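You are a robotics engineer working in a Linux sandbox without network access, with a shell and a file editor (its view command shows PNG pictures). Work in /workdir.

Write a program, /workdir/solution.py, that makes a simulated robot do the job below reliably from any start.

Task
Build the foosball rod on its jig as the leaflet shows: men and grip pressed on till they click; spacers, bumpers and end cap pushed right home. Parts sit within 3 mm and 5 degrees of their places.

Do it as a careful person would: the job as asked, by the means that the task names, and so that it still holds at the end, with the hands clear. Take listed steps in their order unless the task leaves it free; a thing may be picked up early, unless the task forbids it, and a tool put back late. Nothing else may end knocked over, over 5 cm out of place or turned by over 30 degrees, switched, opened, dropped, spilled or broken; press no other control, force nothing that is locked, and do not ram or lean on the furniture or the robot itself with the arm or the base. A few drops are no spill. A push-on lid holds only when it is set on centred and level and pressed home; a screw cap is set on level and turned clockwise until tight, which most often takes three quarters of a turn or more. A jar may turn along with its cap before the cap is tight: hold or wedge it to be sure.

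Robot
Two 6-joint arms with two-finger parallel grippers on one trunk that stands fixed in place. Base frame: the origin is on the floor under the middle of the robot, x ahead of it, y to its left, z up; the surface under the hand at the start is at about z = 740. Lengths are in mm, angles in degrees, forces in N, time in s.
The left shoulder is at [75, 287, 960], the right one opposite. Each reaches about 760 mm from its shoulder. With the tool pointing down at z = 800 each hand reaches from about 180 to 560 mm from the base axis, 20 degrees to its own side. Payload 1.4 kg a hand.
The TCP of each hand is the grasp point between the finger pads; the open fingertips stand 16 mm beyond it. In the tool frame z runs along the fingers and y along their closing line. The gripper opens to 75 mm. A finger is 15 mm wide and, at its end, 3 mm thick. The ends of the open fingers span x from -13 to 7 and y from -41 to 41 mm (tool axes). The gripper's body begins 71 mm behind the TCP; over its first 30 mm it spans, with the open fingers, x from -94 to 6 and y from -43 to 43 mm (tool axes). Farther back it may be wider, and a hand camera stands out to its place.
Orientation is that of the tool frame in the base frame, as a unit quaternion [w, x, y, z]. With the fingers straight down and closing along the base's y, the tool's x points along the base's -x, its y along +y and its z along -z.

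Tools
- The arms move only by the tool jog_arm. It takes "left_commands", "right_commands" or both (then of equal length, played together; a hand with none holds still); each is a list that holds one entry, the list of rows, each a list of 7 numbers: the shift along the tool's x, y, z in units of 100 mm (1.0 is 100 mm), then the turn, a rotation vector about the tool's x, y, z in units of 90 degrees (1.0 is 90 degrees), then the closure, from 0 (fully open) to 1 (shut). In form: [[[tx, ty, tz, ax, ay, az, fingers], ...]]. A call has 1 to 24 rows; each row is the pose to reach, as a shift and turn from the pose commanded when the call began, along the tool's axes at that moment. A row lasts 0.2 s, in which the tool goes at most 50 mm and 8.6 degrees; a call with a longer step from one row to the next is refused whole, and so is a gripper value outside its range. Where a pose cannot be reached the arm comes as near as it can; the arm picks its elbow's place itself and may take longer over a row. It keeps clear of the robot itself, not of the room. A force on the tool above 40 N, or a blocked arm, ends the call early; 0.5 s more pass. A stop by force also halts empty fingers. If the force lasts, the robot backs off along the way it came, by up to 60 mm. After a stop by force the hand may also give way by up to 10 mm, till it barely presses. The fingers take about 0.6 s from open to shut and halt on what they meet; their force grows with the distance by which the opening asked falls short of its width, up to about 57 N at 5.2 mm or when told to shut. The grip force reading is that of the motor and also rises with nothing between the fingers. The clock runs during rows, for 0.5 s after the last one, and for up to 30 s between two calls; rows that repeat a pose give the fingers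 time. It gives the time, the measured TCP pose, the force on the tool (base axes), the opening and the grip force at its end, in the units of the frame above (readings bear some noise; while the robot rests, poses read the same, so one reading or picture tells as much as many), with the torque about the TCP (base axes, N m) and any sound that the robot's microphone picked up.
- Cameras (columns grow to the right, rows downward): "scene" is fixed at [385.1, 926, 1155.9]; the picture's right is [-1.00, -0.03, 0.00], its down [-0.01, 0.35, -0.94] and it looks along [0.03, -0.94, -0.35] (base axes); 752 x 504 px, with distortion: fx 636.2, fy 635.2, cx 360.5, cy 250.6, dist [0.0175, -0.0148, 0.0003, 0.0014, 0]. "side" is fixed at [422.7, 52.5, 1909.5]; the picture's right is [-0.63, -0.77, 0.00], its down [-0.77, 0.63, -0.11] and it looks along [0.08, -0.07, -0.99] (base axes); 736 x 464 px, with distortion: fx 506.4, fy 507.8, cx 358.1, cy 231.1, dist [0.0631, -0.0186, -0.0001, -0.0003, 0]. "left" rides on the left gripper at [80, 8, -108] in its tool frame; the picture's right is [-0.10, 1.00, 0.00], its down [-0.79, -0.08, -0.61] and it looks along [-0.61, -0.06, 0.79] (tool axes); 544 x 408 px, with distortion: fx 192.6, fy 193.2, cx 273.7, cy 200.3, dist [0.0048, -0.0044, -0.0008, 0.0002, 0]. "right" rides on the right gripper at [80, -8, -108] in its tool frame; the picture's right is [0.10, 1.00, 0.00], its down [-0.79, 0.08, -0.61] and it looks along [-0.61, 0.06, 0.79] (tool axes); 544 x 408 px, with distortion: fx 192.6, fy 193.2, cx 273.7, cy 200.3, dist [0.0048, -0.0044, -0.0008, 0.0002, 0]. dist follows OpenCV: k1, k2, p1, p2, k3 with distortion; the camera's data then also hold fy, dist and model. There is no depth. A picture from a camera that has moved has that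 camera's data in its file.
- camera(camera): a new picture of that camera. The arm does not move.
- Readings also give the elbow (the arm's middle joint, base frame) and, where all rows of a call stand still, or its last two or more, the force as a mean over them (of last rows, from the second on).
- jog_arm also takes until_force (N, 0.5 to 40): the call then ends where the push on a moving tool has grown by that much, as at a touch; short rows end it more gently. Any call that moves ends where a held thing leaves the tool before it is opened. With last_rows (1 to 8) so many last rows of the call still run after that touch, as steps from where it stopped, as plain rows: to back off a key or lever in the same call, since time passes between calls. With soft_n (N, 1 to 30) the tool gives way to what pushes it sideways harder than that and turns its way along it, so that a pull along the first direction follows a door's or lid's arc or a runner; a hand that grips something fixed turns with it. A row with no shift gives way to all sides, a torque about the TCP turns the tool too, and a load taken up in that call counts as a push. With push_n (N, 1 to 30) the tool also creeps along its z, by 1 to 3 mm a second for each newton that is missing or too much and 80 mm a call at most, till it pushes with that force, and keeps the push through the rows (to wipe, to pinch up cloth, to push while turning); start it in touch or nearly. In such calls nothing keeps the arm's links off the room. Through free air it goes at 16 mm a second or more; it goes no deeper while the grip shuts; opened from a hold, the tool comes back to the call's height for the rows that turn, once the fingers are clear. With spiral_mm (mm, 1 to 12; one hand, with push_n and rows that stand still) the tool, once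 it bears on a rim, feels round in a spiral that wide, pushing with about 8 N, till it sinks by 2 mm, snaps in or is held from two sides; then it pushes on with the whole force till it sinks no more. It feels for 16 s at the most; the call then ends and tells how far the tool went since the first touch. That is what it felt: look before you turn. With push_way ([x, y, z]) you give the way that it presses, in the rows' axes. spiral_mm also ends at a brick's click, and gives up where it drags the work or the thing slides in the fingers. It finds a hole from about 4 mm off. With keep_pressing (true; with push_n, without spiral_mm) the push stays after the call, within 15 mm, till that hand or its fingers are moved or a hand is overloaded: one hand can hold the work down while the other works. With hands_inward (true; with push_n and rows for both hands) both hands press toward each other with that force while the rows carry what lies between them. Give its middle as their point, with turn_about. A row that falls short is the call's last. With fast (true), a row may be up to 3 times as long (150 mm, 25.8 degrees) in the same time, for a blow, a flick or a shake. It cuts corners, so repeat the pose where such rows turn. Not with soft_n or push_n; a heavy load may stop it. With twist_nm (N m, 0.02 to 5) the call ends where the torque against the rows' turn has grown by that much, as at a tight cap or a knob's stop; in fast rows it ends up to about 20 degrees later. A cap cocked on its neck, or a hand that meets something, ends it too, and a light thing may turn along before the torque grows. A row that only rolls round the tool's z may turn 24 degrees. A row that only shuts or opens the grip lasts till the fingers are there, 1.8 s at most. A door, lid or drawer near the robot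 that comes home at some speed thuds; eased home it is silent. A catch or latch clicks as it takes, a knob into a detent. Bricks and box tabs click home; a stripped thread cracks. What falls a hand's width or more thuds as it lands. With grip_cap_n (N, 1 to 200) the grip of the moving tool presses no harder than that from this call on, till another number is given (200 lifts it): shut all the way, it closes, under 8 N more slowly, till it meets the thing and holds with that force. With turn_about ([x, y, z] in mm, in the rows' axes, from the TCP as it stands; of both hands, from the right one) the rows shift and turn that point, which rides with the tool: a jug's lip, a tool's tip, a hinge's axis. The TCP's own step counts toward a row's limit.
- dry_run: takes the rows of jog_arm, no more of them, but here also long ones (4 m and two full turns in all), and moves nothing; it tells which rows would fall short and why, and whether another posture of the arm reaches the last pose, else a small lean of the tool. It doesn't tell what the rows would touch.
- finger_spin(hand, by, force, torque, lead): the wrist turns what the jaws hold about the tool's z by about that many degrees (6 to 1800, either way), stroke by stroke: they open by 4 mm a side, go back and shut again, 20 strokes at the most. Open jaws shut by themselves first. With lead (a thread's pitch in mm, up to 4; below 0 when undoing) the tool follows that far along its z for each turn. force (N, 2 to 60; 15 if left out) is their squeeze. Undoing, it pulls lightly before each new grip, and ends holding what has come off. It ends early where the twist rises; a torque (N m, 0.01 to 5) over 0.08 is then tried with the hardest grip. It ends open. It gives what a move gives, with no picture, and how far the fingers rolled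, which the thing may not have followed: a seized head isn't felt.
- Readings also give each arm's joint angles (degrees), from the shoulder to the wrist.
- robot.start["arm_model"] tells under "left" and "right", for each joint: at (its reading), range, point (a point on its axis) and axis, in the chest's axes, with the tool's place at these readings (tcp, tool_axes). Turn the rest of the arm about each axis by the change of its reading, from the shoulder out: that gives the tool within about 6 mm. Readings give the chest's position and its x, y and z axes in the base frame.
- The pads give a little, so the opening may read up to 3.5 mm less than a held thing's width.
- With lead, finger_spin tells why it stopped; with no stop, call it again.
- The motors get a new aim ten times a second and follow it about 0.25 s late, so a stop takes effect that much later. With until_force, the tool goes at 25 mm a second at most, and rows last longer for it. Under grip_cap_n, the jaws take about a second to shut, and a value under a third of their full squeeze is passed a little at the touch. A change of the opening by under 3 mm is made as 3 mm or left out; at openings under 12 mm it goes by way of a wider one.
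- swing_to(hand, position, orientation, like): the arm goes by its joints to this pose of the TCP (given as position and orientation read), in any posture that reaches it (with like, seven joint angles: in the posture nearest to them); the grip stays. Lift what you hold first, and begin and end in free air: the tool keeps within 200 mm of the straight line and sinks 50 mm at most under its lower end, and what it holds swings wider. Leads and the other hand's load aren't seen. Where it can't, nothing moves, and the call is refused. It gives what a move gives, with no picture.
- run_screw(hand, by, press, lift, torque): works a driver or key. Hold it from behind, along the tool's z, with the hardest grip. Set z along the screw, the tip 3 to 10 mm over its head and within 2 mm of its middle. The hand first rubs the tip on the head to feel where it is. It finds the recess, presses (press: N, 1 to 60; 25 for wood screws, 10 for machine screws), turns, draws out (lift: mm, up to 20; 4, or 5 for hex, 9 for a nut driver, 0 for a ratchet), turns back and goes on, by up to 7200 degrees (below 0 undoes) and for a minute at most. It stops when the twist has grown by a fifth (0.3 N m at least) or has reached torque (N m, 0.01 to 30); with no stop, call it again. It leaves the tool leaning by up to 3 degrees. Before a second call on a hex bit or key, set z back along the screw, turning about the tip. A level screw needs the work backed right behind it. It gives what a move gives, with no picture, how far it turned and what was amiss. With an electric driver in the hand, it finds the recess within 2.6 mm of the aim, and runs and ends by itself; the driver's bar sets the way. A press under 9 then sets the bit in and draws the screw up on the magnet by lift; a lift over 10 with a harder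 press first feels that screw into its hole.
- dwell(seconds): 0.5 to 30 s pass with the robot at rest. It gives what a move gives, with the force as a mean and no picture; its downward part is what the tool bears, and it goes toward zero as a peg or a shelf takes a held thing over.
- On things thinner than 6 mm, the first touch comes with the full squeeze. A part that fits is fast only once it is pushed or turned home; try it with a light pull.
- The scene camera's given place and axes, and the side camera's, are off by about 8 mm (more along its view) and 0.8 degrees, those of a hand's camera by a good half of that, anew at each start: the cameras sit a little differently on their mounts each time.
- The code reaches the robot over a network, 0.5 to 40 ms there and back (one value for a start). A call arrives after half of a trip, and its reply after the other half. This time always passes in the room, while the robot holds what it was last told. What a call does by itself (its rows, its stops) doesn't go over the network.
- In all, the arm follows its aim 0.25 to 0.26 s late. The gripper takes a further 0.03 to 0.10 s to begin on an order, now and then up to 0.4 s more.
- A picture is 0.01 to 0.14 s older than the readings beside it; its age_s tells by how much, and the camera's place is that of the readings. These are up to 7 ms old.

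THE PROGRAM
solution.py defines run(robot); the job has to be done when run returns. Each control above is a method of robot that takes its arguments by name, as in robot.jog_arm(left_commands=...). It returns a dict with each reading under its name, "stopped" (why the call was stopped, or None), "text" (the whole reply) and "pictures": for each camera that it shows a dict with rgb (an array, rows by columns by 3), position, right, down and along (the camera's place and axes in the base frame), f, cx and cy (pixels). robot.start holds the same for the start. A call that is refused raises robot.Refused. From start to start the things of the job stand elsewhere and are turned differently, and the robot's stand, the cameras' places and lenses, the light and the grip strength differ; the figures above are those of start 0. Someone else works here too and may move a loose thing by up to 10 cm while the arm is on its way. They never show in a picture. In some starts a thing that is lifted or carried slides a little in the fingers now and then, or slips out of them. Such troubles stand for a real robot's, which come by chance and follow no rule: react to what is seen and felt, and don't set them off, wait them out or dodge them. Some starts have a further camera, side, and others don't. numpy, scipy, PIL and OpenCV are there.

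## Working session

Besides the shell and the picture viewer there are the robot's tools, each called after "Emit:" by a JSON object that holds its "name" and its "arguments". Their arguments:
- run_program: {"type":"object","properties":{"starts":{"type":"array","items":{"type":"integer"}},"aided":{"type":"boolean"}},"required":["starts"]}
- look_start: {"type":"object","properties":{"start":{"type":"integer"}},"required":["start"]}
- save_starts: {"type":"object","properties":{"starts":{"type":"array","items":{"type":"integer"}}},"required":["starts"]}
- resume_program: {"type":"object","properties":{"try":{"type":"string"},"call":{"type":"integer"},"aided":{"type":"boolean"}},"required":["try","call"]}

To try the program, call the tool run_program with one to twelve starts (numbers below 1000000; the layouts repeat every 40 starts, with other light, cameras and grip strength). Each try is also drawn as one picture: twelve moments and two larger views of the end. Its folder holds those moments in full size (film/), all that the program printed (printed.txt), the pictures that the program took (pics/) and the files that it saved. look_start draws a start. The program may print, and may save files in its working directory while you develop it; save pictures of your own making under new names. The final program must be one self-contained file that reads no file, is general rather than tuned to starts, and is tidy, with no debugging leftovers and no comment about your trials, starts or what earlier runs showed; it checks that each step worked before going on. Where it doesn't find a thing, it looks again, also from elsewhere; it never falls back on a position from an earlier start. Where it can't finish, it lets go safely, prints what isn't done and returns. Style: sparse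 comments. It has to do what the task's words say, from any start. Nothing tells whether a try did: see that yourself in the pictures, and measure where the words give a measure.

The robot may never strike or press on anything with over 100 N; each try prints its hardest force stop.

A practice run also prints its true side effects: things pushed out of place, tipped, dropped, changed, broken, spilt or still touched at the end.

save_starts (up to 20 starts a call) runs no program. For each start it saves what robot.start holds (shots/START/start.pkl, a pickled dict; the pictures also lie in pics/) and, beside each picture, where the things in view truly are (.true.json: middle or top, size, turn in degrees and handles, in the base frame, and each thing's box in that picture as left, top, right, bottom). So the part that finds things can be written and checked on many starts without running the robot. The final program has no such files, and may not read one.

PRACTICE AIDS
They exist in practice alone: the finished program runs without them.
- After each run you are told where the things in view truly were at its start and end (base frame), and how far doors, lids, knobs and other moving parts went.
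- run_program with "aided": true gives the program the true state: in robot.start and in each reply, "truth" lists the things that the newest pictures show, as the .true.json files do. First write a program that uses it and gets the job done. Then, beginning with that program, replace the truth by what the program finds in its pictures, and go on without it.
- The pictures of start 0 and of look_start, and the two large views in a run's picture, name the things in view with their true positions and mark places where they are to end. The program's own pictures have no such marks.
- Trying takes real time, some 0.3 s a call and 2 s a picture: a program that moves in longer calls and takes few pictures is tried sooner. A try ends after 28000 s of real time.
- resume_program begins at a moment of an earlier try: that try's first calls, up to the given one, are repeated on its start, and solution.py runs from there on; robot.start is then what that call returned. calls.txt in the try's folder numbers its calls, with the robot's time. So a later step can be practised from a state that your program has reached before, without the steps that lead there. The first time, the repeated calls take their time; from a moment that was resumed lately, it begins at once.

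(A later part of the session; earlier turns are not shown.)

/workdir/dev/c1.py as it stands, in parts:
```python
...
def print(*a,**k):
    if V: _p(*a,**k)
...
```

Emit:
{"name": "run_program", "arguments": {"starts": [38,39,40,45,48,52,53,57,59,60,61,73]}}

```text
start 38: the program ran to its end; ended at 1068 s after 770 calls; force stops 0; side effects: none; picture: runs/027_start38/film.png
truly, at the start (base frame, mm): plain man shell middle [399.0, 234.0, 747.0], turned -22.0 degrees; plain man shell middle [617.0, 386.0, 747.0], turned 17.0 degrees; plain man shell middle [429.0, 111.0, 747.0], turned -103.0 degrees; plain man shell middle [427.0, 18.0, 747.0], turned -75.0 degrees; plain man shell middle [489.0, 255.0, 747.0], turned 168.0 degrees; spare foosball rod middle [679.0, -30.0, 770.0], turned 0.0 degrees; spacer ring middle [432.0, 353.0, 758.0], turned 179.0 degrees; rod bumper middle [410.0, 390.0, 769.0], turned -28.0 degrees; rod end cap middle [474.0, 365.0, 768.0], turned 90.0 degrees; spacer ring middle [410.0, -395.0, 769.0], turned 0.0 degrees; rod bumper middle [415.0, -424.0, 758.0], turned -180.0 degrees; striped man shell middle [431.0, -64.0, 747.0], turned 111.0 degrees; striped man shell middle [437.0, -133.0, 747.0], turned -93.0 degrees; striped man shell middle [434.0, -190.0, 747.0], turned -82.0 degrees; striped man shell middle [624.0, -375.0, 747.0], turned 95.0 degrees; striped man shell middle [417.0, -299.0, 747.0], turned 115.0 degrees
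truly, at the end (base frame, mm): plain man shell middle [577.0, 90.0, 781.0], turned -90.0 degrees; plain man shell middle [578.0, -150.0, 781.0], turned -90.0 degrees; plain man shell middle [577.0, -30.0, 781.0], turned -90.0 degrees; plain man shell middle [578.0, -270.0, 781.0], turned -90.0 degrees; plain man shell middle [577.0, 210.0, 781.0], turned -90.0 degrees; spare foosball rod middle [595.0, -29.0, 788.0], turned -180.0 degrees; spacer ring middle [594.0, 232.0, 787.0], turned -180.0 degrees; rod bumper middle [594.0, 248.0, 787.0], turned -180.0 degrees; rod end cap middle [594.0, 429.0, 787.0], turned -180.0 degrees; spacer ring middle [596.0, -290.0, 787.0], turned 0.0 degrees; rod bumper middle [596.0, -305.0, 787.0], turned 0.0 degrees; striped man shell middle [577.0, -30.0, 795.0], turned -90.0 degrees; striped man shell middle [578.0, -150.0, 795.0], turned -90.0 degrees; striped man shell middle [578.0, -270.0, 795.0], turned -91.0 degrees; striped man shell middle [577.0, 210.0, 795.0], turned -90.0 degrees; striped man shell middle [577.0, 90.0, 795.0], turned -90.0 degrees
Trouble with the rod: the striped shell slipped out of the hand.
== end 770 t=1068.1 cpu=69

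start 39: the program ran to its end; ended at 1115 s after 804 calls; force stops 0; side effects: none; picture: runs/027_start39/film.png
truly, at the start (base frame, mm): plain man shell middle [389.0, 380.0, 747.0], turned -100.0 degrees; plain man shell middle [370.0, 286.0, 747.0], turned 83.0 degrees; plain man shell middle [550.0, 463.0, 747.0], turned -162.0 degrees; plain man shell middle [393.0, 199.0, 747.0], turned -104.0 degrees; plain man shell middle [384.0, 111.0, 747.0], turned -80.0 degrees; spare foosball rod middle [629.0, 70.0, 770.0], turned 0.0 degrees; spacer ring middle [360.0, 435.0, 769.0], turned 180.0 degrees; rod bumper middle [360.0, 458.0, 757.0], turned -89.0 degrees; rod end cap middle [424.0, 465.0, 768.0], turned 90.0 degrees; spacer ring middle [360.0, -295.0, 769.0], turned 0.0 degrees; rod bumper middle [360.0, -350.0, 769.0], turned 24.0 degrees; striped man shell middle [377.0, 36.0, 747.0], turned 100.0 degrees; striped man shell middle [394.0, -28.0, 747.0], turned -86.0 degrees; striped man shell middle [375.0, -95.0, 747.0], turned -103.0 degrees; striped man shell middle [374.0, -178.0, 747.0], turned -88.0 degrees; striped man shell middle [382.0, -227.0, 747.0], turned -89.0 degrees
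truly, at the end (base frame, mm): plain man shell middle [527.0, 190.0, 781.0], turned -90.0 degrees; plain man shell middle [527.0, -50.0, 781.0], turned -90.0 degrees; plain man shell middle [527.0, 310.0, 781.0], turned -90.0 degrees; plain man shell middle [527.0, 70.0, 781.0], turned -90.0 degrees; plain man shell middle [528.0, -170.0, 781.0], turned -90.0 degrees; spare foosball rod middle [545.0, 71.0, 788.0], turned -180.0 degrees; spacer ring middle [545.0, 332.0, 787.0], turned 0.0 degrees; rod bumper middle [544.0, 347.0, 787.0], turned -180.0 degrees; rod end cap middle [544.0, 530.0, 787.0], turned 180.0 degrees; spacer ring middle [545.0, -190.0, 787.0], turned 0.0 degrees; rod bumper middle [545.0, -206.0, 787.0], turned 0.0 degrees; striped man shell middle [527.0, 70.0, 795.0], turned -90.0 degrees; striped man shell middle [527.0, 310.0, 795.0], turned -90.0 degrees; striped man shell middle [527.0, 190.0, 795.0], turned -89.0 degrees; striped man shell middle [527.0, -50.0, 795.0], turned -89.0 degrees; striped man shell middle [528.0, -170.0, 795.0], turned -90.0 degrees
Trouble with the right grip: the grip slipped out of the hand.
== end 804 t=1115.2 cpu=68

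start 40: the program ran to its end; ended at 1045 s after 701 calls; force stops 0; side effects: none; picture: runs/027_start40/film.png
truly, at the start (base frame, mm): plain man shell middle [363.0, 291.0, 747.0], turned 36.0 degrees; plain man shell middle [444.0, 150.0, 747.0], turned -96.0 degrees; plain man shell middle [591.0, 377.0, 747.0], turned -125.0 degrees; plain man shell middle [435.0, 76.0, 747.0], turned -104.0 degrees; plain man shell middle [440.0, -4.0, 747.0], turned -99.0 degrees; spare foosball rod middle [679.0, -30.0, 770.0], turned 0.0 degrees; spacer ring middle [414.0, 351.0, 758.0], turned 172.0 degrees; rod bumper middle [410.0, 390.0, 769.0], turned -28.0 degrees; rod end cap middle [474.0, 365.0, 768.0], turned 90.0 degrees; spacer ring middle [445.0, -412.0, 757.0], turned 166.0 degrees; rod bumper middle [410.0, -450.0, 769.0], turned 24.0 degrees; striped man shell middle [424.0, -69.0, 747.0], turned -87.0 degrees; striped man shell middle [447.0, -121.0, 747.0], turned -90.0 degrees; striped man shell middle [427.0, -194.0, 747.0], turned -99.0 degrees; striped man shell middle [448.0, -253.0, 747.0], turned -89.0 degrees; striped man shell middle [569.0, -392.0, 747.0], turned 74.0 degrees
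truly, at the end (base frame, mm): plain man shell middle [578.0, -150.0, 781.0], turned -90.0 degrees; plain man shell middle [577.0, 210.0, 781.0], turned -90.0 degrees; plain man shell middle [577.0, -30.0, 781.0], turned -90.0 degrees; plain man shell middle [577.0, 90.0, 781.0], turned -90.0 degrees; plain man shell middle [578.0, -270.0, 781.0], turned -90.0 degrees; spare foosball rod middle [595.0, -29.0, 788.0], turned -180.0 degrees; spacer ring middle [594.0, 232.0, 787.0], turned -180.0 degrees; rod bumper middle [594.0, 247.0, 787.0], turned -180.0 degrees; rod end cap middle [594.0, 429.0, 787.0], turned 179.0 degrees; spacer ring middle [596.0, -290.0, 787.0], turned -179.0 degrees; rod bumper middle [596.0, -306.0, 787.0], turned 0.0 degrees; striped man shell middle [577.0, 90.0, 795.0], turned -90.0 degrees; striped man shell middle [577.0, -30.0, 795.0], turned -90.0 degrees; striped man shell middle [578.0, -150.0, 795.0], turned -89.0 degrees; striped man shell middle [578.0, -270.0, 795.0], turned -90.0 degrees; striped man shell middle [577.0, 210.0, 795.0], turned -90.0 degrees
== end 701 t=1045.4 cpu=65

start 45: the program ran to its end; ended at 1005 s after 698 calls; force stops 0; side effects: none; picture: runs/027_start45/film.png
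truly, at the start (base frame, mm): plain man shell middle [456.0, 288.0, 747.0], turned 12.0 degrees; plain man shell middle [592.0, 408.0, 747.0], turned -40.0 degrees; plain man shell middle [423.0, 186.0, 747.0], turned -80.0 degrees; plain man shell middle [435.0, 105.0, 747.0], turned -96.0 degrees; plain man shell middle [429.0, 35.0, 747.0], turned -84.0 degrees; spare foosball rod middle [679.0, 20.0, 770.0], turned 0.0 degrees; spacer ring middle [410.0, 385.0, 769.0], turned 180.0 degrees; rod bumper middle [394.0, 411.0, 753.0], turned -112.0 degrees; rod end cap middle [474.0, 415.0, 768.0], turned 90.0 degrees; spacer ring middle [410.0, -345.0, 769.0], turned 0.0 degrees; rod bumper middle [410.0, -400.0, 769.0], turned 24.0 degrees; striped man shell middle [443.0, -46.0, 747.0], turned -85.0 degrees; striped man shell middle [565.0, -438.0, 747.0], turned 23.0 degrees; striped man shell middle [431.0, -113.0, 747.0], turned -78.0 degrees; striped man shell middle [434.0, -219.0, 747.0], turned -81.0 degrees; striped man shell middle [575.0, -322.0, 747.0], turned 100.0 degrees
truly, at the end (base frame, mm): plain man shell middle [577.0, 260.0, 781.0], turned -90.0 degrees; plain man shell middle [577.0, 20.0, 781.0], turned -90.0 degrees; plain man shell middle [577.0, 140.0, 781.0], turned -90.0 degrees; plain man shell middle [578.0, -100.0, 781.0], turned -90.0 degrees; plain man shell middle [578.0, -220.0, 781.0], turned -90.0 degrees; spare foosball rod middle [595.0, 21.0, 788.0], turned -180.0 degrees; spacer ring middle [595.0, 282.0, 787.0], turned -180.0 degrees; rod bumper middle [594.0, 298.0, 787.0], turned 0.0 degrees; rod end cap middle [594.0, 479.0, 787.0], turned 180.0 degrees; spacer ring middle [596.0, -240.0, 787.0], turned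 0.0 degrees; rod bumper middle [596.0, -255.0, 787.0], turned 0.0 degrees; striped man shell middle [577.0, 140.0, 795.0], turned -89.0 degrees; striped man shell middle [577.0, 20.0, 795.0], turned -90.0 degrees; striped man shell middle [578.0, -220.0, 795.0], turned -89.0 degrees; striped man shell middle [578.0, -100.0, 795.0], turned -89.0 degrees; striped man shell middle [577.0, 260.0, 795.0], turned -89.0 degrees
== end 698 t=1005.0 cpu=63

start 48: the program ran to its end; ended at 1123 s after 784 calls; force stops 0; side effects: none; picture: runs/027_start48/film.png
truly, at the start (base frame, mm): plain man shell middle [554.0, 558.0, 747.0], turned 167.0 degrees; plain man shell middle [382.0, 401.0, 747.0], turned 47.0 degrees; plain man shell middle [373.0, 279.0, 747.0], turned -95.0 degrees; plain man shell middle [388.0, 216.0, 747.0], turned -90.0 degrees; plain man shell middle [375.0, 164.0, 747.0], turned -96.0 degrees; spare foosball rod middle [629.0, 120.0, 770.0], turned 0.0 degrees; spacer ring middle [364.0, 510.0, 749.0], turned 101.0 degrees; rod bumper middle [400.0, 540.0, 758.0], turned -8.0 degrees; rod end cap middle [424.0, 515.0, 768.0], turned 90.0 degrees; spacer ring middle [360.0, -245.0, 769.0], turned 0.0 degrees; rod bumper middle [357.0, -338.0, 754.0], turned 114.0 degrees; striped man shell middle [381.0, 91.0, 747.0], turned -85.0 degrees; striped man shell middle [391.0, -13.0, 747.0], turned -89.0 degrees; striped man shell middle [352.0, -92.0, 747.0], turned 53.0 degrees; striped man shell middle [536.0, -271.0, 747.0], turned 129.0 degrees; striped man shell middle [396.0, -180.0, 747.0], turned 99.0 degrees
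truly, at the end (base frame, mm): plain man shell middle [528.0, -120.0, 781.0], turned -90.0 degrees; plain man shell middle [527.0, 240.0, 781.0], turned -90.0 degrees; plain man shell middle [527.0, 360.0, 781.0], turned -90.0 degrees; plain man shell middle [527.0, 120.0, 781.0], turned -90.0 degrees; plain man shell middle [528.0, 0.0, 781.0], turned -90.0 degrees; spare foosball rod middle [545.0, 121.0, 788.0], turned 0.0 degrees; spacer ring middle [544.0, 382.0, 787.0], turned 0.0 degrees; rod bumper middle [544.0, 398.0, 787.0], turned 0.0 degrees; rod end cap middle [544.0, 580.0, 787.0], turned -180.0 degrees; spacer ring middle [546.0, -141.0, 787.0], turned 1.0 degrees; rod bumper middle [545.0, -156.0, 787.0], turned 0.0 degrees; striped man shell middle [527.0, 360.0, 795.0], turned -90.0 degrees; striped man shell middle [527.0, 120.0, 795.0], turned -90.0 degrees; striped man shell middle [528.0, -120.0, 795.0], turned -90.0 degrees; striped man shell middle [527.0, 240.0, 795.0], turned -90.0 degrees; striped man shell middle [528.0, 0.0, 795.0], turned -90.0 degrees
Trouble with the right grip: the grip is the wrong way round.
== end 784 t=1123.2 cpu=70

start 52: the program ran to its end; ended at 1123 s after 783 calls; force stops 0; side effects: none; picture: runs/027_start52/film.png
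truly, at the start (base frame, mm): plain man shell middle [392.0, 220.0, 747.0], turned -93.0 degrees; plain man shell middle [353.0, 114.0, 747.0], turned 175.0 degrees; plain man shell middle [524.0, 309.0, 747.0], turned -150.0 degrees; plain man shell middle [395.0, 5.0, 747.0], turned -96.0 degrees; plain man shell middle [372.0, -55.0, 747.0], turned -87.0 degrees; spare foosball rod middle [629.0, -80.0, 770.0], turned 0.0 degrees; spacer ring middle [360.0, 285.0, 769.0], turned 180.0 degrees; rod bumper middle [360.0, 340.0, 769.0], turned -28.0 degrees; rod end cap middle [424.0, 315.0, 768.0], turned 90.0 degrees; spacer ring middle [373.0, -460.0, 758.0], turned 13.0 degrees; rod bumper middle [360.0, -500.0, 769.0], turned 24.0 degrees; striped man shell middle [398.0, -125.0, 747.0], turned -87.0 degrees; striped man shell middle [389.0, -191.0, 747.0], turned -82.0 degrees; striped man shell middle [399.0, -252.0, 747.0], turned -89.0 degrees; striped man shell middle [522.0, -495.0, 747.0], turned -72.0 degrees; striped man shell middle [355.0, -346.0, 747.0], turned 45.0 degrees
truly, at the end (base frame, mm): plain man shell middle [527.0, 160.0, 781.0], turned -90.0 degrees; plain man shell middle [527.0, 40.0, 781.0], turned -90.0 degrees; plain man shell middle [527.0, -80.0, 781.0], turned -90.0 degrees; plain man shell middle [527.0, -200.0, 781.0], turned -90.0 degrees; plain man shell middle [527.0, -320.0, 781.0], turned -90.0 degrees; spare foosball rod middle [545.0, -79.0, 788.0], turned 180.0 degrees; spacer ring middle [545.0, 182.0, 787.0], turned -180.0 degrees; rod bumper middle [545.0, 197.0, 787.0], turned 0.0 degrees; rod end cap middle [545.0, 380.0, 787.0], turned 180.0 degrees; spacer ring middle [545.0, -341.0, 787.0], turned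 1.0 degrees; rod bumper middle [545.0, -356.0, 787.0], turned 1.0 degrees; striped man shell middle [527.0, 160.0, 795.0], turned -90.0 degrees; striped man shell middle [527.0, -80.0, 795.0], turned -90.0 degrees; striped man shell middle [527.0, -320.0, 795.0], turned -90.0 degrees; striped man shell middle [527.0, -200.0, 795.0], turned -90.0 degrees; striped man shell middle [527.0, 40.0, 795.0], turned -90.0 degrees
Trouble with the right grip: the hand doesn't get where it should.
== end 783 t=1122.8 cpu=67

start 53: the program ran to its end; ended at 1257 s after 848 calls; force stops 0; side effects: none; picture: runs/027_start53/film.png
truly, at the start (base frame, mm): plain man shell middle [479.0, 457.0, 747.0], turned -47.0 degrees; plain man shell middle [430.0, 178.0, 747.0], turned 110.0 degrees; plain man shell middle [362.0, 386.0, 747.0], turned -176.0 degrees; plain man shell middle [443.0, 70.0, 747.0], turned -90.0 degrees; plain man shell middle [443.0, 5.0, 747.0], turned -90.0 degrees; spare foosball rod middle [679.0, -30.0, 770.0], turned 0.0 degrees; spacer ring middle [410.0, 335.0, 769.0], turned 180.0 degrees; rod bumper middle [410.0, 390.0, 769.0], turned -28.0 degrees; rod end cap middle [474.0, 365.0, 768.0], turned 90.0 degrees; spacer ring middle [410.0, -395.0, 769.0], turned 0.0 degrees; rod bumper middle [410.0, -450.0, 769.0], turned 24.0 degrees; striped man shell middle [443.0, -65.0, 747.0], turned -90.0 degrees; striped man shell middle [443.0, -130.0, 747.0], turned -90.0 degrees; striped man shell middle [443.0, -195.0, 747.0], turned -90.0 degrees; striped man shell middle [440.0, -256.0, 747.0], turned 108.0 degrees; striped man shell middle [602.0, -377.0, 747.0], turned -142.0 degrees
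truly, at the end (base frame, mm): plain man shell middle [577.0, 90.0, 781.0], turned -90.0 degrees; plain man shell middle [577.0, -30.0, 781.0], turned -90.0 degrees; plain man shell middle [577.0, 210.0, 781.0], turned -90.0 degrees; plain man shell middle [577.0, -150.0, 781.0], turned -90.0 degrees; plain man shell middle [577.0, -270.0, 781.0], turned -90.0 degrees; spare foosball rod middle [594.0, -29.0, 788.0], turned 0.0 degrees; spacer ring middle [595.0, 232.0, 787.0], turned 180.0 degrees; rod bumper middle [410.0, 390.0, 769.0], turned -28.0 degrees; rod end cap middle [474.0, 365.0, 768.0], turned 90.0 degrees; spacer ring middle [597.0, -472.0, 745.0], turned -101.0 degrees; rod bumper middle [410.0, -450.0, 769.0], turned 24.0 degrees; striped man shell middle [577.0, 210.0, 795.0], turned -90.0 degrees; striped man shell middle [577.0, -30.0, 795.0], turned -90.0 degrees; striped man shell middle [577.0, -150.0, 795.0], turned -89.0 degrees; striped man shell middle [577.0, 90.0, 795.0], turned -90.0 degrees; striped man shell middle [577.0, -270.0, 795.0], turned -89.0 degrees
Trouble with the plain shells: the plain shell wasn't between the jaws.
Trouble with the right spacer: the spacer isn't where it was expected.
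Trouble with the right spacer: a spacer wasn't found.
Trouble with the right spacer: a spacer wasn't found.
Trouble with the right spacer: a spacer wasn't found.
Trouble with the right spacer: a spacer wasn't found.
Trouble with the right spacer: a spacer wasn't found.
Trouble with the right spacer: a spacer wasn't found.
Not done: the right spacer, the left bumper, the right bumper, the left end cap, the right grip, the last check
== end 848 t=1256.8 cpu=123

start 57: the program ran to its end; ended at 968 s after 668 calls; force stops 0; side effects: none; picture: runs/027_start57/film.png
truly, at the start (base frame, mm): plain man shell middle [450.0, 447.0, 747.0], turned -170.0 degrees; plain man shell middle [485.0, 222.0, 747.0], turned -2.0 degrees; plain man shell middle [492.0, 75.0, 747.0], turned 132.0 degrees; plain man shell middle [612.0, 312.0, 747.0], turned -23.0 degrees; plain man shell middle [472.0, -69.0, 747.0], turned -84.0 degrees; spare foosball rod middle [729.0, -80.0, 770.0], turned 0.0 degrees; spacer ring middle [460.0, 285.0, 769.0], turned 180.0 degrees; rod bumper middle [461.0, 307.0, 761.0], turned -89.0 degrees; rod end cap middle [524.0, 315.0, 768.0], turned 90.0 degrees; spacer ring middle [460.0, -445.0, 769.0], turned 0.0 degrees; rod bumper middle [459.0, -502.0, 769.0], turned 0.0 degrees; striped man shell middle [483.0, -126.0, 747.0], turned -85.0 degrees; striped man shell middle [469.0, -196.0, 747.0], turned -89.0 degrees; striped man shell middle [494.0, -266.0, 747.0], turned 104.0 degrees; striped man shell middle [625.0, -439.0, 747.0], turned 53.0 degrees; striped man shell middle [494.0, -368.0, 747.0], turned 99.0 degrees
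truly, at the end (base frame, mm): plain man shell middle [627.0, 160.0, 781.0], turned -90.0 degrees; plain man shell middle [627.0, 40.0, 781.0], turned -90.0 degrees; plain man shell middle [627.0, -200.0, 781.0], turned -90.0 degrees; plain man shell middle [627.0, -80.0, 781.0], turned -90.0 degrees; plain man shell middle [627.0, -320.0, 781.0], turned -90.0 degrees; spare foosball rod middle [645.0, -79.0, 788.0], turned -180.0 degrees; spacer ring middle [645.0, 182.0, 787.0], turned -180.0 degrees; rod bumper middle [645.0, 198.0, 787.0], turned -180.0 degrees; rod end cap middle [644.0, 379.0, 787.0], turned -180.0 degrees; spacer ring middle [645.0, -340.0, 787.0], turned 0.0 degrees; rod bumper middle [645.0, -356.0, 787.0], turned 1.0 degrees; striped man shell middle [627.0, -320.0, 795.0], turned -90.0 degrees; striped man shell middle [627.0, -200.0, 795.0], turned -90.0 degrees; striped man shell middle [627.0, -80.0, 795.0], turned -90.0 degrees; striped man shell middle [627.0, 160.0, 795.0], turned -90.0 degrees; striped man shell middle [627.0, 40.0, 795.0], turned -90.0 degrees
== end 668 t=968.1 cpu=63

start 59: the program ran to its end; ended at 1219 s after 828 calls; force stops 0; side effects: none; picture: runs/027_start59/film.png
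truly, at the start (base frame, mm): plain man shell middle [550.0, 455.0, 747.0], turned 5.0 degrees; plain man shell middle [450.0, 263.0, 747.0], turned 42.0 degrees; plain man shell middle [539.0, 197.0, 747.0], turned 174.0 degrees; plain man shell middle [490.0, 88.0, 747.0], turned -94.0 degrees; plain man shell middle [493.0, 9.0, 747.0], turned -84.0 degrees; spare foosball rod middle [729.0, -30.0, 770.0], turned 0.0 degrees; spacer ring middle [460.0, 335.0, 769.0], turned 180.0 degrees; rod bumper middle [460.0, 390.0, 769.0], turned -28.0 degrees; rod end cap middle [485.0, 354.0, 756.0], turned -173.0 degrees; spacer ring middle [460.0, -395.0, 769.0], turned 0.0 degrees; rod bumper middle [460.0, -418.0, 757.0], turned -88.0 degrees; striped man shell middle [484.0, -65.0, 747.0], turned -106.0 degrees; striped man shell middle [490.0, -139.0, 747.0], turned -90.0 degrees; striped man shell middle [488.0, -206.0, 747.0], turned 81.0 degrees; striped man shell middle [631.0, -408.0, 747.0], turned -152.0 degrees; striped man shell middle [484.0, -316.0, 747.0], turned -86.0 degrees
truly, at the end (base frame, mm): plain man shell middle [627.0, 210.0, 781.0], turned -90.0 degrees; plain man shell middle [628.0, -150.0, 781.0], turned -90.0 degrees; plain man shell middle [627.0, -30.0, 781.0], turned -90.0 degrees; plain man shell middle [627.0, 90.0, 781.0], turned -90.0 degrees; plain man shell middle [628.0, -270.0, 781.0], turned -90.0 degrees; spare foosball rod middle [645.0, -29.0, 788.0], turned 0.0 degrees; spacer ring middle [645.0, 232.0, 787.0], turned 179.0 degrees; rod bumper middle [645.0, 248.0, 787.0], turned -180.0 degrees; rod end cap middle [644.0, 429.0, 787.0], turned 0.0 degrees; spacer ring middle [645.0, -290.0, 787.0], turned 0.0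 degrees; rod bumper middle [645.0, -305.0, 787.0], turned 0.0 degrees; striped man shell middle [627.0, 210.0, 795.0], turned -90.0 degrees; striped man shell middle [627.0, -30.0, 795.0], turned -90.0 degrees; striped man shell middle [627.0, 90.0, 795.0], turned -90.0 degrees; striped man shell middle [628.0, -270.0, 795.0], turned -90.0 degrees; striped man shell middle [628.0, -150.0, 795.0], turned -90.0 degrees
Trouble with the plain shells: the plain shell can't be made out in the hand.
Trouble with the right bumper: the bumper doesn't go on the rod.
== end 828 t=1219.1 cpu=75

start 60: the program ran to its end; ended at 1177 s after 822 calls; force stops 0; side effects: none; picture: runs/027_start60/film.png
truly, at the start (base frame, mm): plain man shell middle [421.0, 365.0, 747.0], turned 98.0 degrees; plain man shell middle [445.0, 284.0, 747.0], turned -88.0 degrees; plain man shell middle [437.0, 191.0, 747.0], turned -96.0 degrees; plain man shell middle [540.0, 493.0, 747.0], turned -174.0 degrees; plain man shell middle [440.0, 115.0, 747.0], turned -83.0 degrees; spare foosball rod middle [679.0, 70.0, 770.0], turned 0.0 degrees; spacer ring middle [410.0, 435.0, 769.0], turned 180.0 degrees; rod bumper middle [452.0, 496.0, 758.0], turned 3.0 degrees; rod end cap middle [474.0, 465.0, 768.0], turned 177.0 degrees; spacer ring middle [421.0, -312.0, 758.0], turned 11.0 degrees; rod bumper middle [410.0, -350.0, 769.0], turned 24.0 degrees; striped man shell middle [445.0, 38.0, 747.0], turned -79.0 degrees; striped man shell middle [428.0, -88.0, 747.0], turned -78.0 degrees; striped man shell middle [577.0, -400.0, 747.0], turned -12.0 degrees; striped man shell middle [437.0, -179.0, 747.0], turned -93.0 degrees; striped man shell middle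 [613.0, -266.0, 747.0], turned -27.0 degrees
truly, at the end (base frame, mm): plain man shell middle [578.0, -50.0, 781.0], turned -90.0 degrees; plain man shell middle [577.0, 190.0, 781.0], turned -90.0 degrees; plain man shell middle [577.0, 70.0, 781.0], turned -90.0 degrees; plain man shell middle [577.0, 310.0, 781.0], turned -90.0 degrees; plain man shell middle [578.0, -170.0, 781.0], turned -90.0 degrees; spare foosball rod middle [595.0, 71.0, 788.0], turned -180.0 degrees; spacer ring middle [594.0, 332.0, 787.0], turned -180.0 degrees; rod bumper middle [595.0, 348.0, 787.0], turned 0.0 degrees; rod end cap middle [594.0, 530.0, 787.0], turned -180.0 degrees; spacer ring middle [596.0, -190.0, 787.0], turned 0.0 degrees; rod bumper middle [596.0, -206.0, 787.0], turned 1.0 degrees; striped man shell middle [577.0, 190.0, 795.0], turned -90.0 degrees; striped man shell middle [577.0, 70.0, 795.0], turned -90.0 degrees; striped man shell middle [578.0, -170.0, 795.0], turned -89.0 degrees; striped man shell middle [578.0, -50.0, 795.0], turned -90.0 degrees; striped man shell middle [577.0, 310.0, 795.0], turned -90.0 degrees
Trouble with the plain shells: the plain shell doesn't go home.
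Trouble with the plain shells: the plain shell isn't where it was expected.
== end 822 t=1177.5 cpu=123

start 61: the program ran to its end; ended at 1035 s after 714 calls; force stops 0; side effects: none; picture: runs/027_start61/film.png
truly, at the start (base frame, mm): plain man shell middle [527.0, 383.0, 747.0], turned -123.0 degrees; plain man shell middle [439.0, 221.0, 747.0], turned -105.0 degrees; plain man shell middle [433.0, 142.0, 747.0], turned -79.0 degrees; plain man shell middle [421.0, 56.0, 747.0], turned -87.0 degrees; plain man shell middle [437.0, -1.0, 747.0], turned -89.0 degrees; spare foosball rod middle [679.0, -30.0, 770.0], turned 0.0 degrees; spacer ring middle [410.0, 335.0, 769.0], turned 180.0 degrees; rod bumper middle [450.0, 366.0, 758.0], turned 2.0 degrees; rod end cap middle [474.0, 365.0, 768.0], turned -5.0 degrees; spacer ring middle [410.0, -395.0, 769.0], turned 0.0 degrees; rod bumper middle [416.0, -419.0, 761.0], turned -81.0 degrees; striped man shell middle [430.0, -52.0, 747.0], turned -93.0 degrees; striped man shell middle [445.0, -123.0, 747.0], turned -89.0 degrees; striped man shell middle [430.0, -185.0, 747.0], turned -88.0 degrees; striped man shell middle [582.0, -405.0, 747.0], turned 155.0 degrees; striped man shell middle [407.0, -280.0, 747.0], turned 164.0 degrees
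truly, at the end (base frame, mm): plain man shell middle [577.0, 90.0, 781.0], turned -90.0 degrees; plain man shell middle [577.0, 210.0, 781.0], turned -90.0 degrees; plain man shell middle [577.0, -30.0, 781.0], turned -90.0 degrees; plain man shell middle [578.0, -150.0, 781.0], turned -90.0 degrees; plain man shell middle [578.0, -270.0, 781.0], turned -90.0 degrees; spare foosball rod middle [595.0, -29.0, 788.0], turned -180.0 degrees; spacer ring middle [595.0, 232.0, 787.0], turned 180.0 degrees; rod bumper middle [595.0, 247.0, 787.0], turned 0.0 degrees; rod end cap middle [594.0, 429.0, 787.0], turned 180.0 degrees; spacer ring middle [596.0, -290.0, 787.0], turned 1.0 degrees; rod bumper middle [596.0, -305.0, 787.0], turned 1.0 degrees; striped man shell middle [577.0, 210.0, 795.0], turned -91.0 degrees; striped man shell middle [577.0, -30.0, 795.0], turned -89.0 degrees; striped man shell middle [577.0, 90.0, 795.0], turned -90.0 degrees; striped man shell middle [578.0, -150.0, 795.0], turned -90.0 degrees; striped man shell middle [578.0, -270.0, 795.0], turned -90.0 degrees
Trouble with the striped shells: the striped shell doesn't go home.
== end 714 t=1035.0 cpu=70

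start 73: the program ran to its end; ended at 1246 s after 858 calls; force stops 0; side effects: none; picture: runs/027_start73/film.png
truly, at the start (base frame, mm): plain man shell middle [518.0, 247.0, 747.0], turned -103.0 degrees; plain man shell middle [543.0, 102.0, 747.0], turned -67.0 degrees; plain man shell middle [679.0, 363.0, 747.0], turned 56.0 degrees; plain man shell middle [523.0, 15.0, 747.0], turned -86.0 degrees; plain man shell middle [551.0, -54.0, 747.0], turned -92.0 degrees; spare foosball rod middle [779.0, -80.0, 770.0], turned 0.0 degrees; spacer ring middle [510.0, 285.0, 769.0], turned 180.0 degrees; rod bumper middle [541.0, 322.0, 758.0], turned -3.0 degrees; rod end cap middle [574.0, 315.0, 768.0], turned 90.0 degrees; spacer ring middle [510.0, -450.0, 769.0], turned 7.0 degrees; rod bumper middle [510.0, -500.0, 769.0], turned 24.0 degrees; striped man shell middle [530.0, -175.0, 747.0], turned -83.0 degrees; striped man shell middle [545.0, -327.0, 747.0], turned -88.0 degrees; striped man shell middle [520.0, -262.0, 747.0], turned 95.0 degrees; striped man shell middle [702.0, -483.0, 747.0], turned -10.0 degrees; striped man shell middle [583.0, -382.0, 747.0], turned -89.0 degrees
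truly, at the end (base frame, mm): plain man shell middle [677.0, 40.0, 781.0], turned -90.0 degrees; plain man shell middle [677.0, 160.0, 781.0], turned -90.0 degrees; plain man shell middle [677.0, -80.0, 781.0], turned -90.0 degrees; plain man shell middle [678.0, -200.0, 781.0], turned -90.0 degrees; plain man shell middle [678.0, -320.0, 781.0], turned -90.0 degrees; spare foosball rod middle [695.0, -80.0, 788.0], turned -180.0 degrees; spacer ring middle [694.0, 181.0, 787.0], turned -180.0 degrees; rod bumper middle [695.0, 196.0, 787.0], turned 0.0 degrees; rod end cap middle [694.0, 378.0, 787.0], turned 180.0 degrees; spacer ring middle [696.0, -342.0, 787.0], turned 0.0 degrees; rod bumper middle [696.0, -357.0, 787.0], turned 0.0 degrees; striped man shell middle [677.0, -80.0, 795.0], turned -90.0 degrees; striped man shell middle [678.0, -200.0, 795.0], turned -90.0 degrees; striped man shell middle [677.0, 160.0, 795.0], turned -90.0 degrees; striped man shell middle [677.0, 40.0, 795.0], turned -90.0 degrees; striped man shell middle [678.0, -320.0, 795.0], turned -90.0 degrees
Trouble with the plain shells: a plain shell isn't down in its nest.
== end 858 t=1245.9 cpu=86
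```

```bash
cd /workdir; for s in 40 45 57 73; do n=$(grep -n "^cap at" runs/027_start$s/log.txt | tail -1 | cut -d: -f1); sed -n "$n,\$p" runs/027_start$s/log.txt | grep -E "drive|left at|HEARD|^grip|    rod" | cut -c1-120; done
```

```text
    drive 0.0 5 2.9 [ 0.4 -0.6  0.5 -0.1  0.5] [0.88 0.89 0.04] 24.0 
    drive 3.0 5 0.1 [-0.2 -0.5  0.  -0.   0.1] [1.16 4.11 0.04] 24.0 
    drive 6.0 5 -1.0 [-0.1 -0.6 -0.1 -0.1  0.4] [1.04 6.85 0.05] 24.0 
    drive 9.0 5 -1.6 [ 0.1 -1.  -0.3 -0.4  0.6] [ 1.18  9.92 -0.12] 24.0 
    drive 12.0 5 -2.4 [-0.6 -1.6 -0.3 -0.1  0.5] [ 0.61 12.74  0.17] 23.6 
    drive 15.0 5 -2.7 [-0.7 -2.  -0.4 -0.1  0.5] [ 0.52 16.56  0.71] 23.6 
    drive 17 5 -3.5 [-0.8 -2.2 -0.4 -0.2  0.5] [ 0.17 17.96  0.86] 23.6 
    left at [ -0.9 456.9  46.8] True
grip at [-121. -395.   31.] [0.01 1.   0.  ] right grasp 202 cost 2.8
    drive 0.0 12 53.3 [-0.1 -0.  -0.7 -0.2 -0.8] [ 1.2  -1.95 -0.88] 31.6 
    drive 3.0 8 50.2 [ 0.1  0.3 -0.5  0.1 -0.7] [ 2.38 -5.51 -0.99] 31.6 
    drive 6.0 8 47.2 [-0.3 -0.3 -0.5  0.1 -0.7] [-0.13 -6.8   0.71] 31.6 
    drive 9.0 8 44.0 [-0.1 -0.  -0.3  0.1 -0.6] [ 0.37 -8.2   0.31] 31.6 
    drive 12.0 8 36.4 [-0.3 -0.1  0.3  0.4 -0.2] [ -0.84 -10.5    0.21] 31.6 
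    drive 9.5 16 5.3 [-0.9  0.2  1.2  0.8  1.5] [-0.72 -6.   -0.09] 31.6 
    drive 5.0 5 1.4 [-0.9  0.   0.2 -0.4  0.2] [ 0.68 -6.88 -0.6 ] 31.6 
    drive 8.0 5 1.6 [-1.6  0.2  0.2 -0.6  0.1] [  0.81 -11.34  -0.42] 31.6 
    drive 11.0 5 0.8 [-1.7  0.1  0.1 -0.6 -0.2] [  0.84 -13.56  -0.09] 31.6 
    drive 14.0 5 0.7 [-1.8  0.1  0.2 -0.4  0. ] [  1.09 -16.61  -0.69] 31.6 
    HEARD 690 heard: snap
    drive 17.0 5 -1.2 [-2.3  0.   0.4 -0.2  0.4] [ -0.65 -18.67   0.07] 31.6 
    left at [   0.1 -442.5   48.3] True
    rod 0.50 1485 [-0.3  0.4 -0.8  0.   0.4  0.1] pins 13.0 -27.0 0.31 at [-0.3  0.4 -0.3  0.   0.4  0.1]
    drive 0.0 5 -0.8 [ 0.8 -0.   0.3 -0.2  0.7] [-0.2   0.42  0.06] 24.0 
    drive 3.0 5 -1.1 [ 0.4 -0.6  0.3 -0.2  0.4] [0.14 3.66 0.54] 24.0 
    drive 6.0 5 -1.1 [ 0.3 -1.3  0.2 -0.1  0.6] [0.62 7.22 0.21] 24.0 
    drive 9.0 5 -1.8 [ 0.3 -1.   0.1 -0.2  0.5] [ 0.3  10.22  0.02] 24.0 
    drive 12.0 5 -2.4 [-0.5 -2.  -0.   0.   0.3] [ 1.3  13.67  0.2 ] 23.8 
    drive 15.0 5 -3.4 [-0.8 -2.5 -0.1 -0.   0.3] [ 0.55 16.14 -0.74] 23.8 
    drive 17 5 -3.7 [-1.2 -2.7 -0.1 -0.1  0.1] [ 0.24 17.72 -0.73] 23.8 
    left at [ -1.  456.2  46.6] True
grip at [-120. -395.   31.] [ 0.02  1.   -0.  ] right grasp 202 cost 2.5
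    drive 0.0 12 52.4 [-0.4  1.  -1.2 -0.2 -1. ] [ 0.11 -1.26 -0.39] 31.5 
    drive 3.0 8 52.4 [-0.5  1.  -1.2 -0.  -0.7] [ 0.48 -4.8  -0.15] 31.5 
    drive 6.0 8 50.2 [-0.4  0.4 -0.9 -0.1 -0.7] [-0.42 -6.    0.07] 31.5 
    drive 9.0 8 47.5 [-0.8  0.2 -0.7  0.1 -0.4] [-0.72 -7.99  0.59] 31.5 
    drive 12.0 8 44.8 [-1.2 -0.1 -0.5  0.2 -0.3] [ -1.53 -10.58   1.13] 31.5 
    drive 15.0 8 -0.4 [-3.5  1.   3.4  1.8  3.7] [-0.52 -8.39  1.2 ] 31.5 
    drive 7.4 5 -0.0 [-2.8  0.9  0.2 -0.2  0. ] [  0.75 -10.18  -0.36] 31.5 
    drive 10.4 5 -0.5 [-2.6  0.6  0.3 -0.4  0.1] [ -0.09 -12.31   0.68] 31.5 
    drive 13.4 5 -0.5 [-3.2  0.9  0.3 -0.6  0.3] [  0.99 -15.96  -0.86] 31.5 
    HEARD 687 heard: snap
    drive 16.4 5 -1.7 [-3.5  0.4  0.3 -0.5  0.3] [ -0.43 -18.61   0.71] 31.5 
    left at [   0.9 -439.7   48.1] True
    rod 0.49 1468 [-0.6  0.3 -0.6  0.   0.2  0.2] pins 13.5 -48.0 0.30 at [-0.6  0.3 -0.1  0.   0.2  0.2]
    drive 0.0 5 -1.1 [ 0.3 -0.6  0.2 -0.3  0.9] [ 1.51  0.94 -0.36] 24.3 
    drive 3.0 5 -2.7 [ 0.1 -0.7  0.2 -0.1  0.5] [-1.1   2.42 -0.77] 24.3 
    drive 6.0 5 -3.8 [-0.  -0.7  0.2  0.1  0.2] [ 0.29  6.04 -0.38] 24.3 
    drive 9.0 5 -5.1 [ 0.1 -0.8 -0.   0.4  0.2] [-0.53  9.55  0.37] 24.3 
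    drive 12.0 5 -5.5 [-0.2 -0.8  0.3  0.2  0.2] [ 1.62 12.76 -0.26] 24.0 
    drive 15.0 5 -6.0 [-0.3 -0.9  0.1  0.   0.4] [ 0.7  15.85  0.1 ] 24.0 
    drive 17 5 -6.0 [-0.7 -1.5 -0.1 -0.2  0.3] [ 0.56 18.03  0.23] 24.0 
    left at [ -1.1 456.2  46.4] True
grip at [-121. -395.   31.] [-0.01  1.    0.  ] right grasp 106 cost 3.6
    drive 0.0 12 58.6 [-0.4  1.  -1.7 -0.5 -1.5] [ 1.18 -2.37 -1.02] 31.5 
    drive 3.0 8 56.0 [ 0.  -0.2 -0.9 -0.1 -0.9] [-1.39 -2.01 -0.28] 31.5 
    drive 6.0 8 55.2 [ 0.3  0.  -0.7 -0.4 -0.9] [ 0.82 -5.4  -0.06] 31.5 
    drive 9.0 8 53.3 [-0.4 -0.8 -0.4  0.  -0.9] [ 0.14 -9.1   0.47] 31.5 
    drive 12.0 8 48.2 [-0.5 -0.8 -0.   0.3 -0.7] [  0.85 -10.4   -0.12] 31.5 
    drive 9.4 16 33.0 [-0.3 -0.3 -0.5  0.3 -1.1] [ 0.83 -8.   -0.84] 31.5 
    drive 7.0 32 -1.6 [-0.2  0.2  0.1  0.2  0.4] [-0.37 -5.8  -0.15] 31.5 
    drive 4.8 5 -1.0 [-0.4  0.4 -0.  -0.5 -0.3] [ 0.86 -5.8  -0.85] 31.5 
    drive 7.8 5 -0.7 [-2.2  0.2 -0.2 -0.3 -0.4] [ 1.42 -9.94 -0.83] 31.5 
    drive 10.8 5 -1.9 [-2.5 -0.2 -0.2 -0.3 -0.1] [  1.92 -12.16  -1.31] 31.5 
    drive 13.8 5 -2.6 [-2.4 -0.3 -0.2 -0.4  0.1] [  1.46 -15.34  -1.2 ] 31.5 
    HEARD 657 heard: snap
    drive 16.8 5 -3.8 [-2.  -0.3  0.3 -0.5  0.1] [  3.19 -18.34  -1.29] 31.5 
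    left at [  -0.7 -441.3   46.7] True
    rod 0.46 1403 [-0.5  0.6 -0.8  0.   0.2  0.1] pins 11.0 -36.0 0.10 at [-0.5  0.6 -0.3  0.   0.2  0.1]
    drive 0.0 5 0.1 [ 0.3  0.1  0.3 -0.1  0.4] [ 0.75  0.75 -0.47] 23.8 
    drive 3.0 5 -2.6 [ 0.1  0.2  0.  -0.1  0.1] [0.56 3.91 0.69] 23.8 
    drive 6.0 5 -3.2 [-0.3 -0.2 -0.3 -0.4  0.1] [-0.31  6.64  1.  ] 23.8 
    drive 9.0 5 -4.2 [-0.6 -0.2 -0.3 -0.1  0.1] [0.66 9.77 0.21] 23.8 
    drive 12.0 5 -5.0 [-0.6 -0.6  0.1  0.1  0.4] [ 0.37 12.16  0.58] 23.8 
    drive 15.0 5 7.5 [ 1.6  0.8  1.8 -0.3  2.5] [-0.31 15.52  0.89] 23.8 
    left at [ -1.2 457.2  45.8] True
grip at [-120. -395.   31.] [0. 1. 0.] right grasp 58 cost 3.8
    drive 0.0 12 62.4 [-3.5  2.  -1.1 -0.6 -1.9] [ 0.2  -1.25 -0.77] 32.0 
    drive 3.0 8 60.8 [-2.2  0.5 -0.4  0.2 -1.1] [-1.01 -1.49  0.9 ] 32.0 
    drive 6.0 8 60.7 [-1.9  0.1 -0.4 -0.1 -1.1] [ 0.06 -6.    0.  ] 32.0 
    drive 9.0 8 57.5 [-1.8  0.2 -0.3  0.1 -0.6] [-0.25 -8.9   0.41] 32.0 
    drive 12.0 8 58.7 [-4.9  1.6 -1.   0.1 -2.7] [-0.4 -0.9  0.7] 32.0 
    left at [  -1.  -502.8   45.8] False
    drive 0.0 12 57.8 [-0.5  0.6 -0.2 -0.3 -1.6] [ 2.56 -2.2  -1.28] 32.3 
    drive 3.0 8 55.0 [ 0.5  0.4  0.  -0.3 -0.8] [ 1.77 -5.11  0.1 ] 32.3 
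    drive 6.0 8 44.4 [ 0.9  0.3  0.2 -0.3  0.4] [ 0.07 -4.5   0.  ] 32.3 
    drive 3.5 16 27.8 [ 1.3  1.2 -0.4 -0.2 -0.1] [ 1.18 -3.11  0.5 ] 32.3 
    drive 2.1 28 2.6 [ 0.8  0.9 -0.7 -0.2 -0.4] [-0.71 -1.5  -0.7 ] 32.3 
    drive 0.5 5 3.3 [ 0.6  1.6 -0.8 -0.6 -0.7] [ 1.13 -1.33 -0.52] 32.3 
    drive 3.5 5 1.6 [ 0.8  1.2 -0.6 -0.7 -0.4] [-0.31 -3.33  0.55] 32.3 
    drive 6.5 5 -2.8 [ 1.1  0.9 -0.3 -0.6  0.5] [ 0.12 -7.03  0.44] 32.3 
    drive 9.5 5 -3.3 [ 0.9  0.9 -0.1 -0.7  0.1] [  1.13 -10.82   0.28] 32.3 
    drive 12.5 5 6.2 [ 1.   1.2 -1.6 -0.8 -2. ] [  1.74 -13.85   0.61] 32.3 
    left at [  -0.4 -444.5   46.4] False
    drive 0.0 5 2.8 [-0.7  0.3 -0.1  0.2 -0.5] [ 0.41 -1.08  0.06] 31.7 
    drive 3.0 5 0.4 [-0.6 -0.1  0.1  0.3 -0. ] [ 0.56 -4.21  0.16] 31.7 
    drive 6.0 5 0.2 [-0.9 -0.3  0.2  0.  -0.1] [ 1.47 -7.87  0.19] 31.7 
    drive 9.0 5 -0.4 [-1.2 -0.3  0.3 -0.   0.1] [  1.98 -10.93   0.32] 31.7 
    drive 12.0 5 -1.2 [-1.1 -0.5  0.2 -0.1  0.1] [  2.89 -14.25   0.01] 31.4 
    drive 15.0 5 9.3 [ 0.  -0.  -1.2 -0.5 -2. ] [  2.98 -17.35   0.21] 31.4 
    left at [  -0.4 -442.8   47.2] False
    drive 0.0 5 0.8 [-0.4  0.6 -0.2 -0.1 -0.4] [ 0.91 -1.6  -0.98] 31.7 
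    drive 3.0 5 -0.4 [-0.4  0.2 -0.2 -0.2 -0.2] [ 0.14 -4.01  0.17] 31.7 
    drive 6.0 5 -0.7 [-1.9  0.1 -0.1  0.1 -0.3] [ 2.63 -7.98  0.2 ] 31.7 
    drive 9.0 5 -1.8 [-1.4 -0.5  0.   0.  -0.1] [  0.71 -10.1    0.35] 31.7 
    drive 12.0 5 -2.1 [-1.4 -0.3  0.1 -0.3  0.1] [  2.16 -13.65  -0.01] 31.7 
    HEARD 846 heard: snap
    drive 15.0 5 6.3 [ 0.2 -0.3 -1.1 -0.6 -2.2] [  3.64 -16.83   0.01] 31.4 
    left at [  -0.3 -442.    47.4] True
    rod 0.51 1374 [-0.2  0.4 -0.9 -0.   0.4  0.1] pins -16.0 -12.0 0.14 at [-0.2  0.4 -0.4 -0.   0.4  0.1]
```

View /workdir/runs/027_start73/film.png

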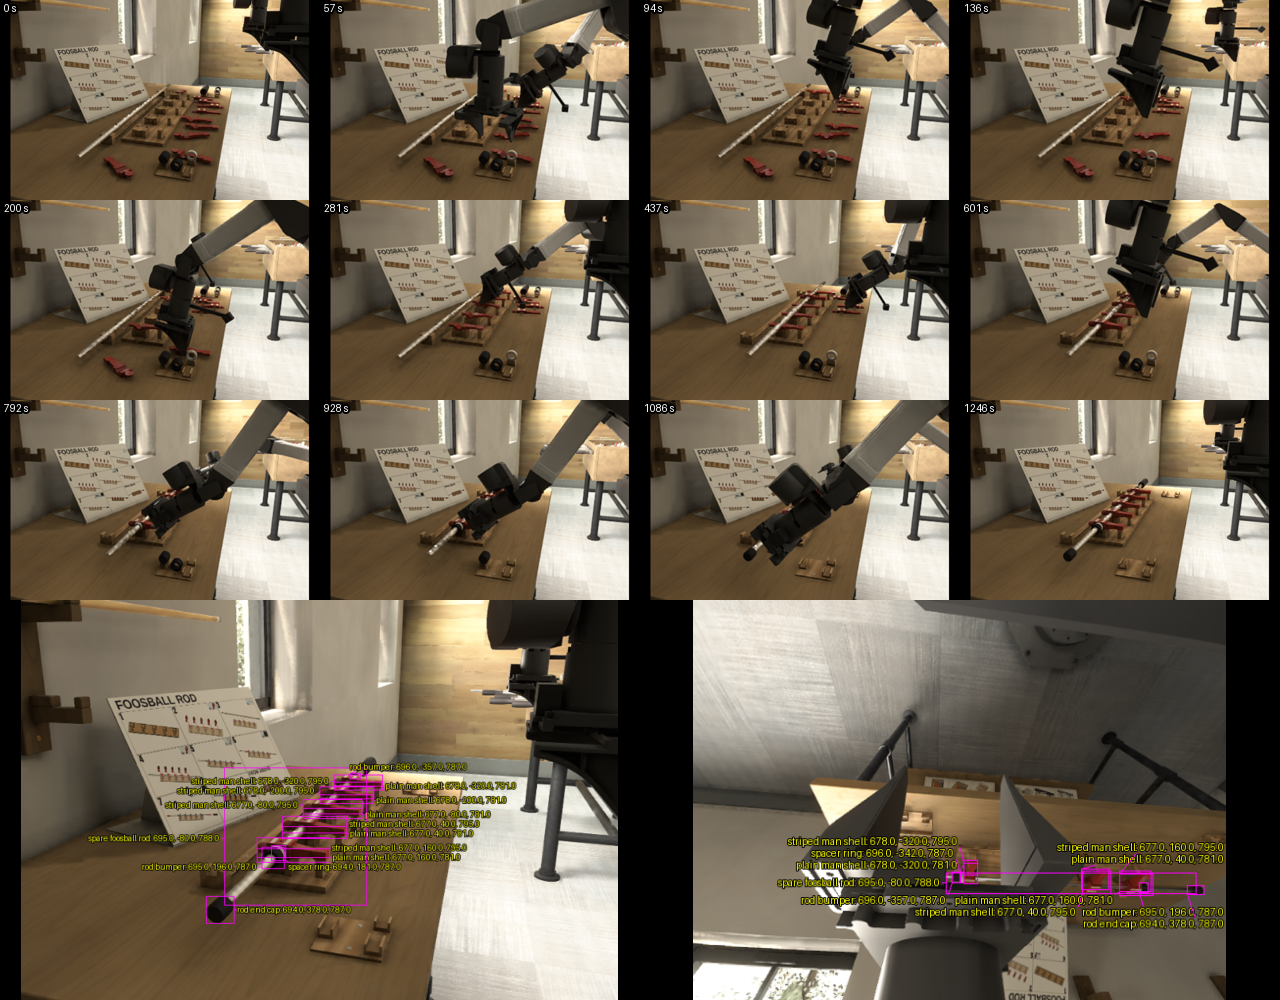

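```bash
cd /workdir; ls runs | sed 's/_start.*//' | uniq -c | tr '\n' ' '; grep -l "^cap at" runs/0{0,1,2}*/log.txt 2>/dev/null | head -50 | tr '\n' ' '; echo; for f in runs/01*/printed.txt runs/01*/log.txt runs/02[012]*/log.txt; do if grep -qi "cap" $f 2>/dev/null; then echo "$f $(grep -c -i drive $f)"; fi; done | awk '$2>0' | head -30; python3 - <<'E'
import json,glob
for f in sorted(glob.glob('/workdir/shots/0/pics/*.true.json'))[:1]:
    d=json.load(open(f)); print(d.keys())
    for t in d['things']:
        if 'shell' not in t['name']: print(t)
    print([t for t in d['things'] if 'shell' in t['name']][0])
E
```

```text
      1 003       1 004       1 005       1 006       2 007       2 008       2 009       1 010       1 011       1 012       1 013       1 014       1 015       1 016       1 017       8 018       1 019      12 020       1 021       6 022      12 023       1 024       1 025      12 026      12 027 runs/019_start24/log.txt runs/020_start0/log.txt runs/020_start12/log.txt runs/020_start5/log.txt runs/023_start10/log.txt runs/023_start11/log.txt runs/023_start14/log.txt runs/023_start15/log.txt runs/023_start16/log.txt runs/023_start2/log.txt runs/023_start3/log.txt runs/023_start4/log.txt runs/023_start9/log.txt runs/026_start1/log.txt runs/026_start16/log.txt runs/026_start31/log.txt runs/026_start32/log.txt runs/026_start34/log.txt runs/026_start35/log.txt runs/026_start37/log.txt runs/026_start6/log.txt runs/026_start7/log.txt runs/027_start38/log.txt runs/027_start39/log.txt runs/027_start40/log.txt runs/027_start45/log.txt runs/027_start48/log.txt runs/027_start52/log.txt runs/027_start57/log.txt runs/027_start59/log.txt runs/027_start60/log.txt runs/027_start61/log.txt runs/027_start73/log.txt 
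runs/017_start24/printed.txt 79
runs/019_start24/log.txt 40
runs/020_start0/log.txt 65
runs/020_start1/log.txt 45
runs/020_start12/log.txt 64
runs/020_start5/log.txt 72
dict_keys(['time_s', 'things'])
{'name': 'spare foosball rod', 'centre': [679.0, -30.0, 770.0], 'size': [25.0, 16.0, 930.0], 'yaw': 0.0, 'tilt': 90, 'foot_top_z': [757.0, 783.0], 'box': [90, 257, 340, 287]}
{'name': 'spacer ring', 'centre': [414.0, 351.0, 758.0], 'size': [27.0, 27.0, 10.0], 'yaw': 172.0, 'tilt': 90, 'foot_top_z': [744.0, 771.0], 'box': [381, 170, 393, 182]}
{'name': 'rod bumper', 'centre': [410.0, 390.0, 769.0], 'size': [28.0, 28.0, 20.0], 'yaw': -28.0, 'tilt': 90, 'foot_top_z': [755.0, 783.0], 'box': [400, 168, 417, 182]}
{'name': 'rod end cap', 'centre': [474.0, 365.0, 768.0], 'size': [25.0, 25.0, 26.0], 'yaw': 90.0, 'tilt': 90, 'foot_top_z': [756.0, 781.0], 'box': [380, 194, 397, 206]}
{'name': 'spacer ring', 'centre': [445.0, -412.0, 757.0], 'size': [27.0, 27.0, 10.0], 'yaw': 166.0, 'tilt': 90, 'foot_top_z': [741.0, 774.0], 'box': [58, 218, 73, 229]}
{'name': 'rod bumper', 'centre': [410.0, -450.0, 769.0], 'size': [28.0, 28.0, 20.0], 'yaw': 24.0, 'tilt': 90, 'foot_top_z': [755.0, 783.0], 'box': [22, 211, 46, 224]}
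{'name': 'plain man shell', 'centre': [363.0, 291.0, 747.0], 'size': [30.0, 116.0, 14.0], 'yaw': 36.0, 'tilt': 0, 'foot_top_z': [740.0, 754.0], 'box': [335, 136, 390, 177]}
```

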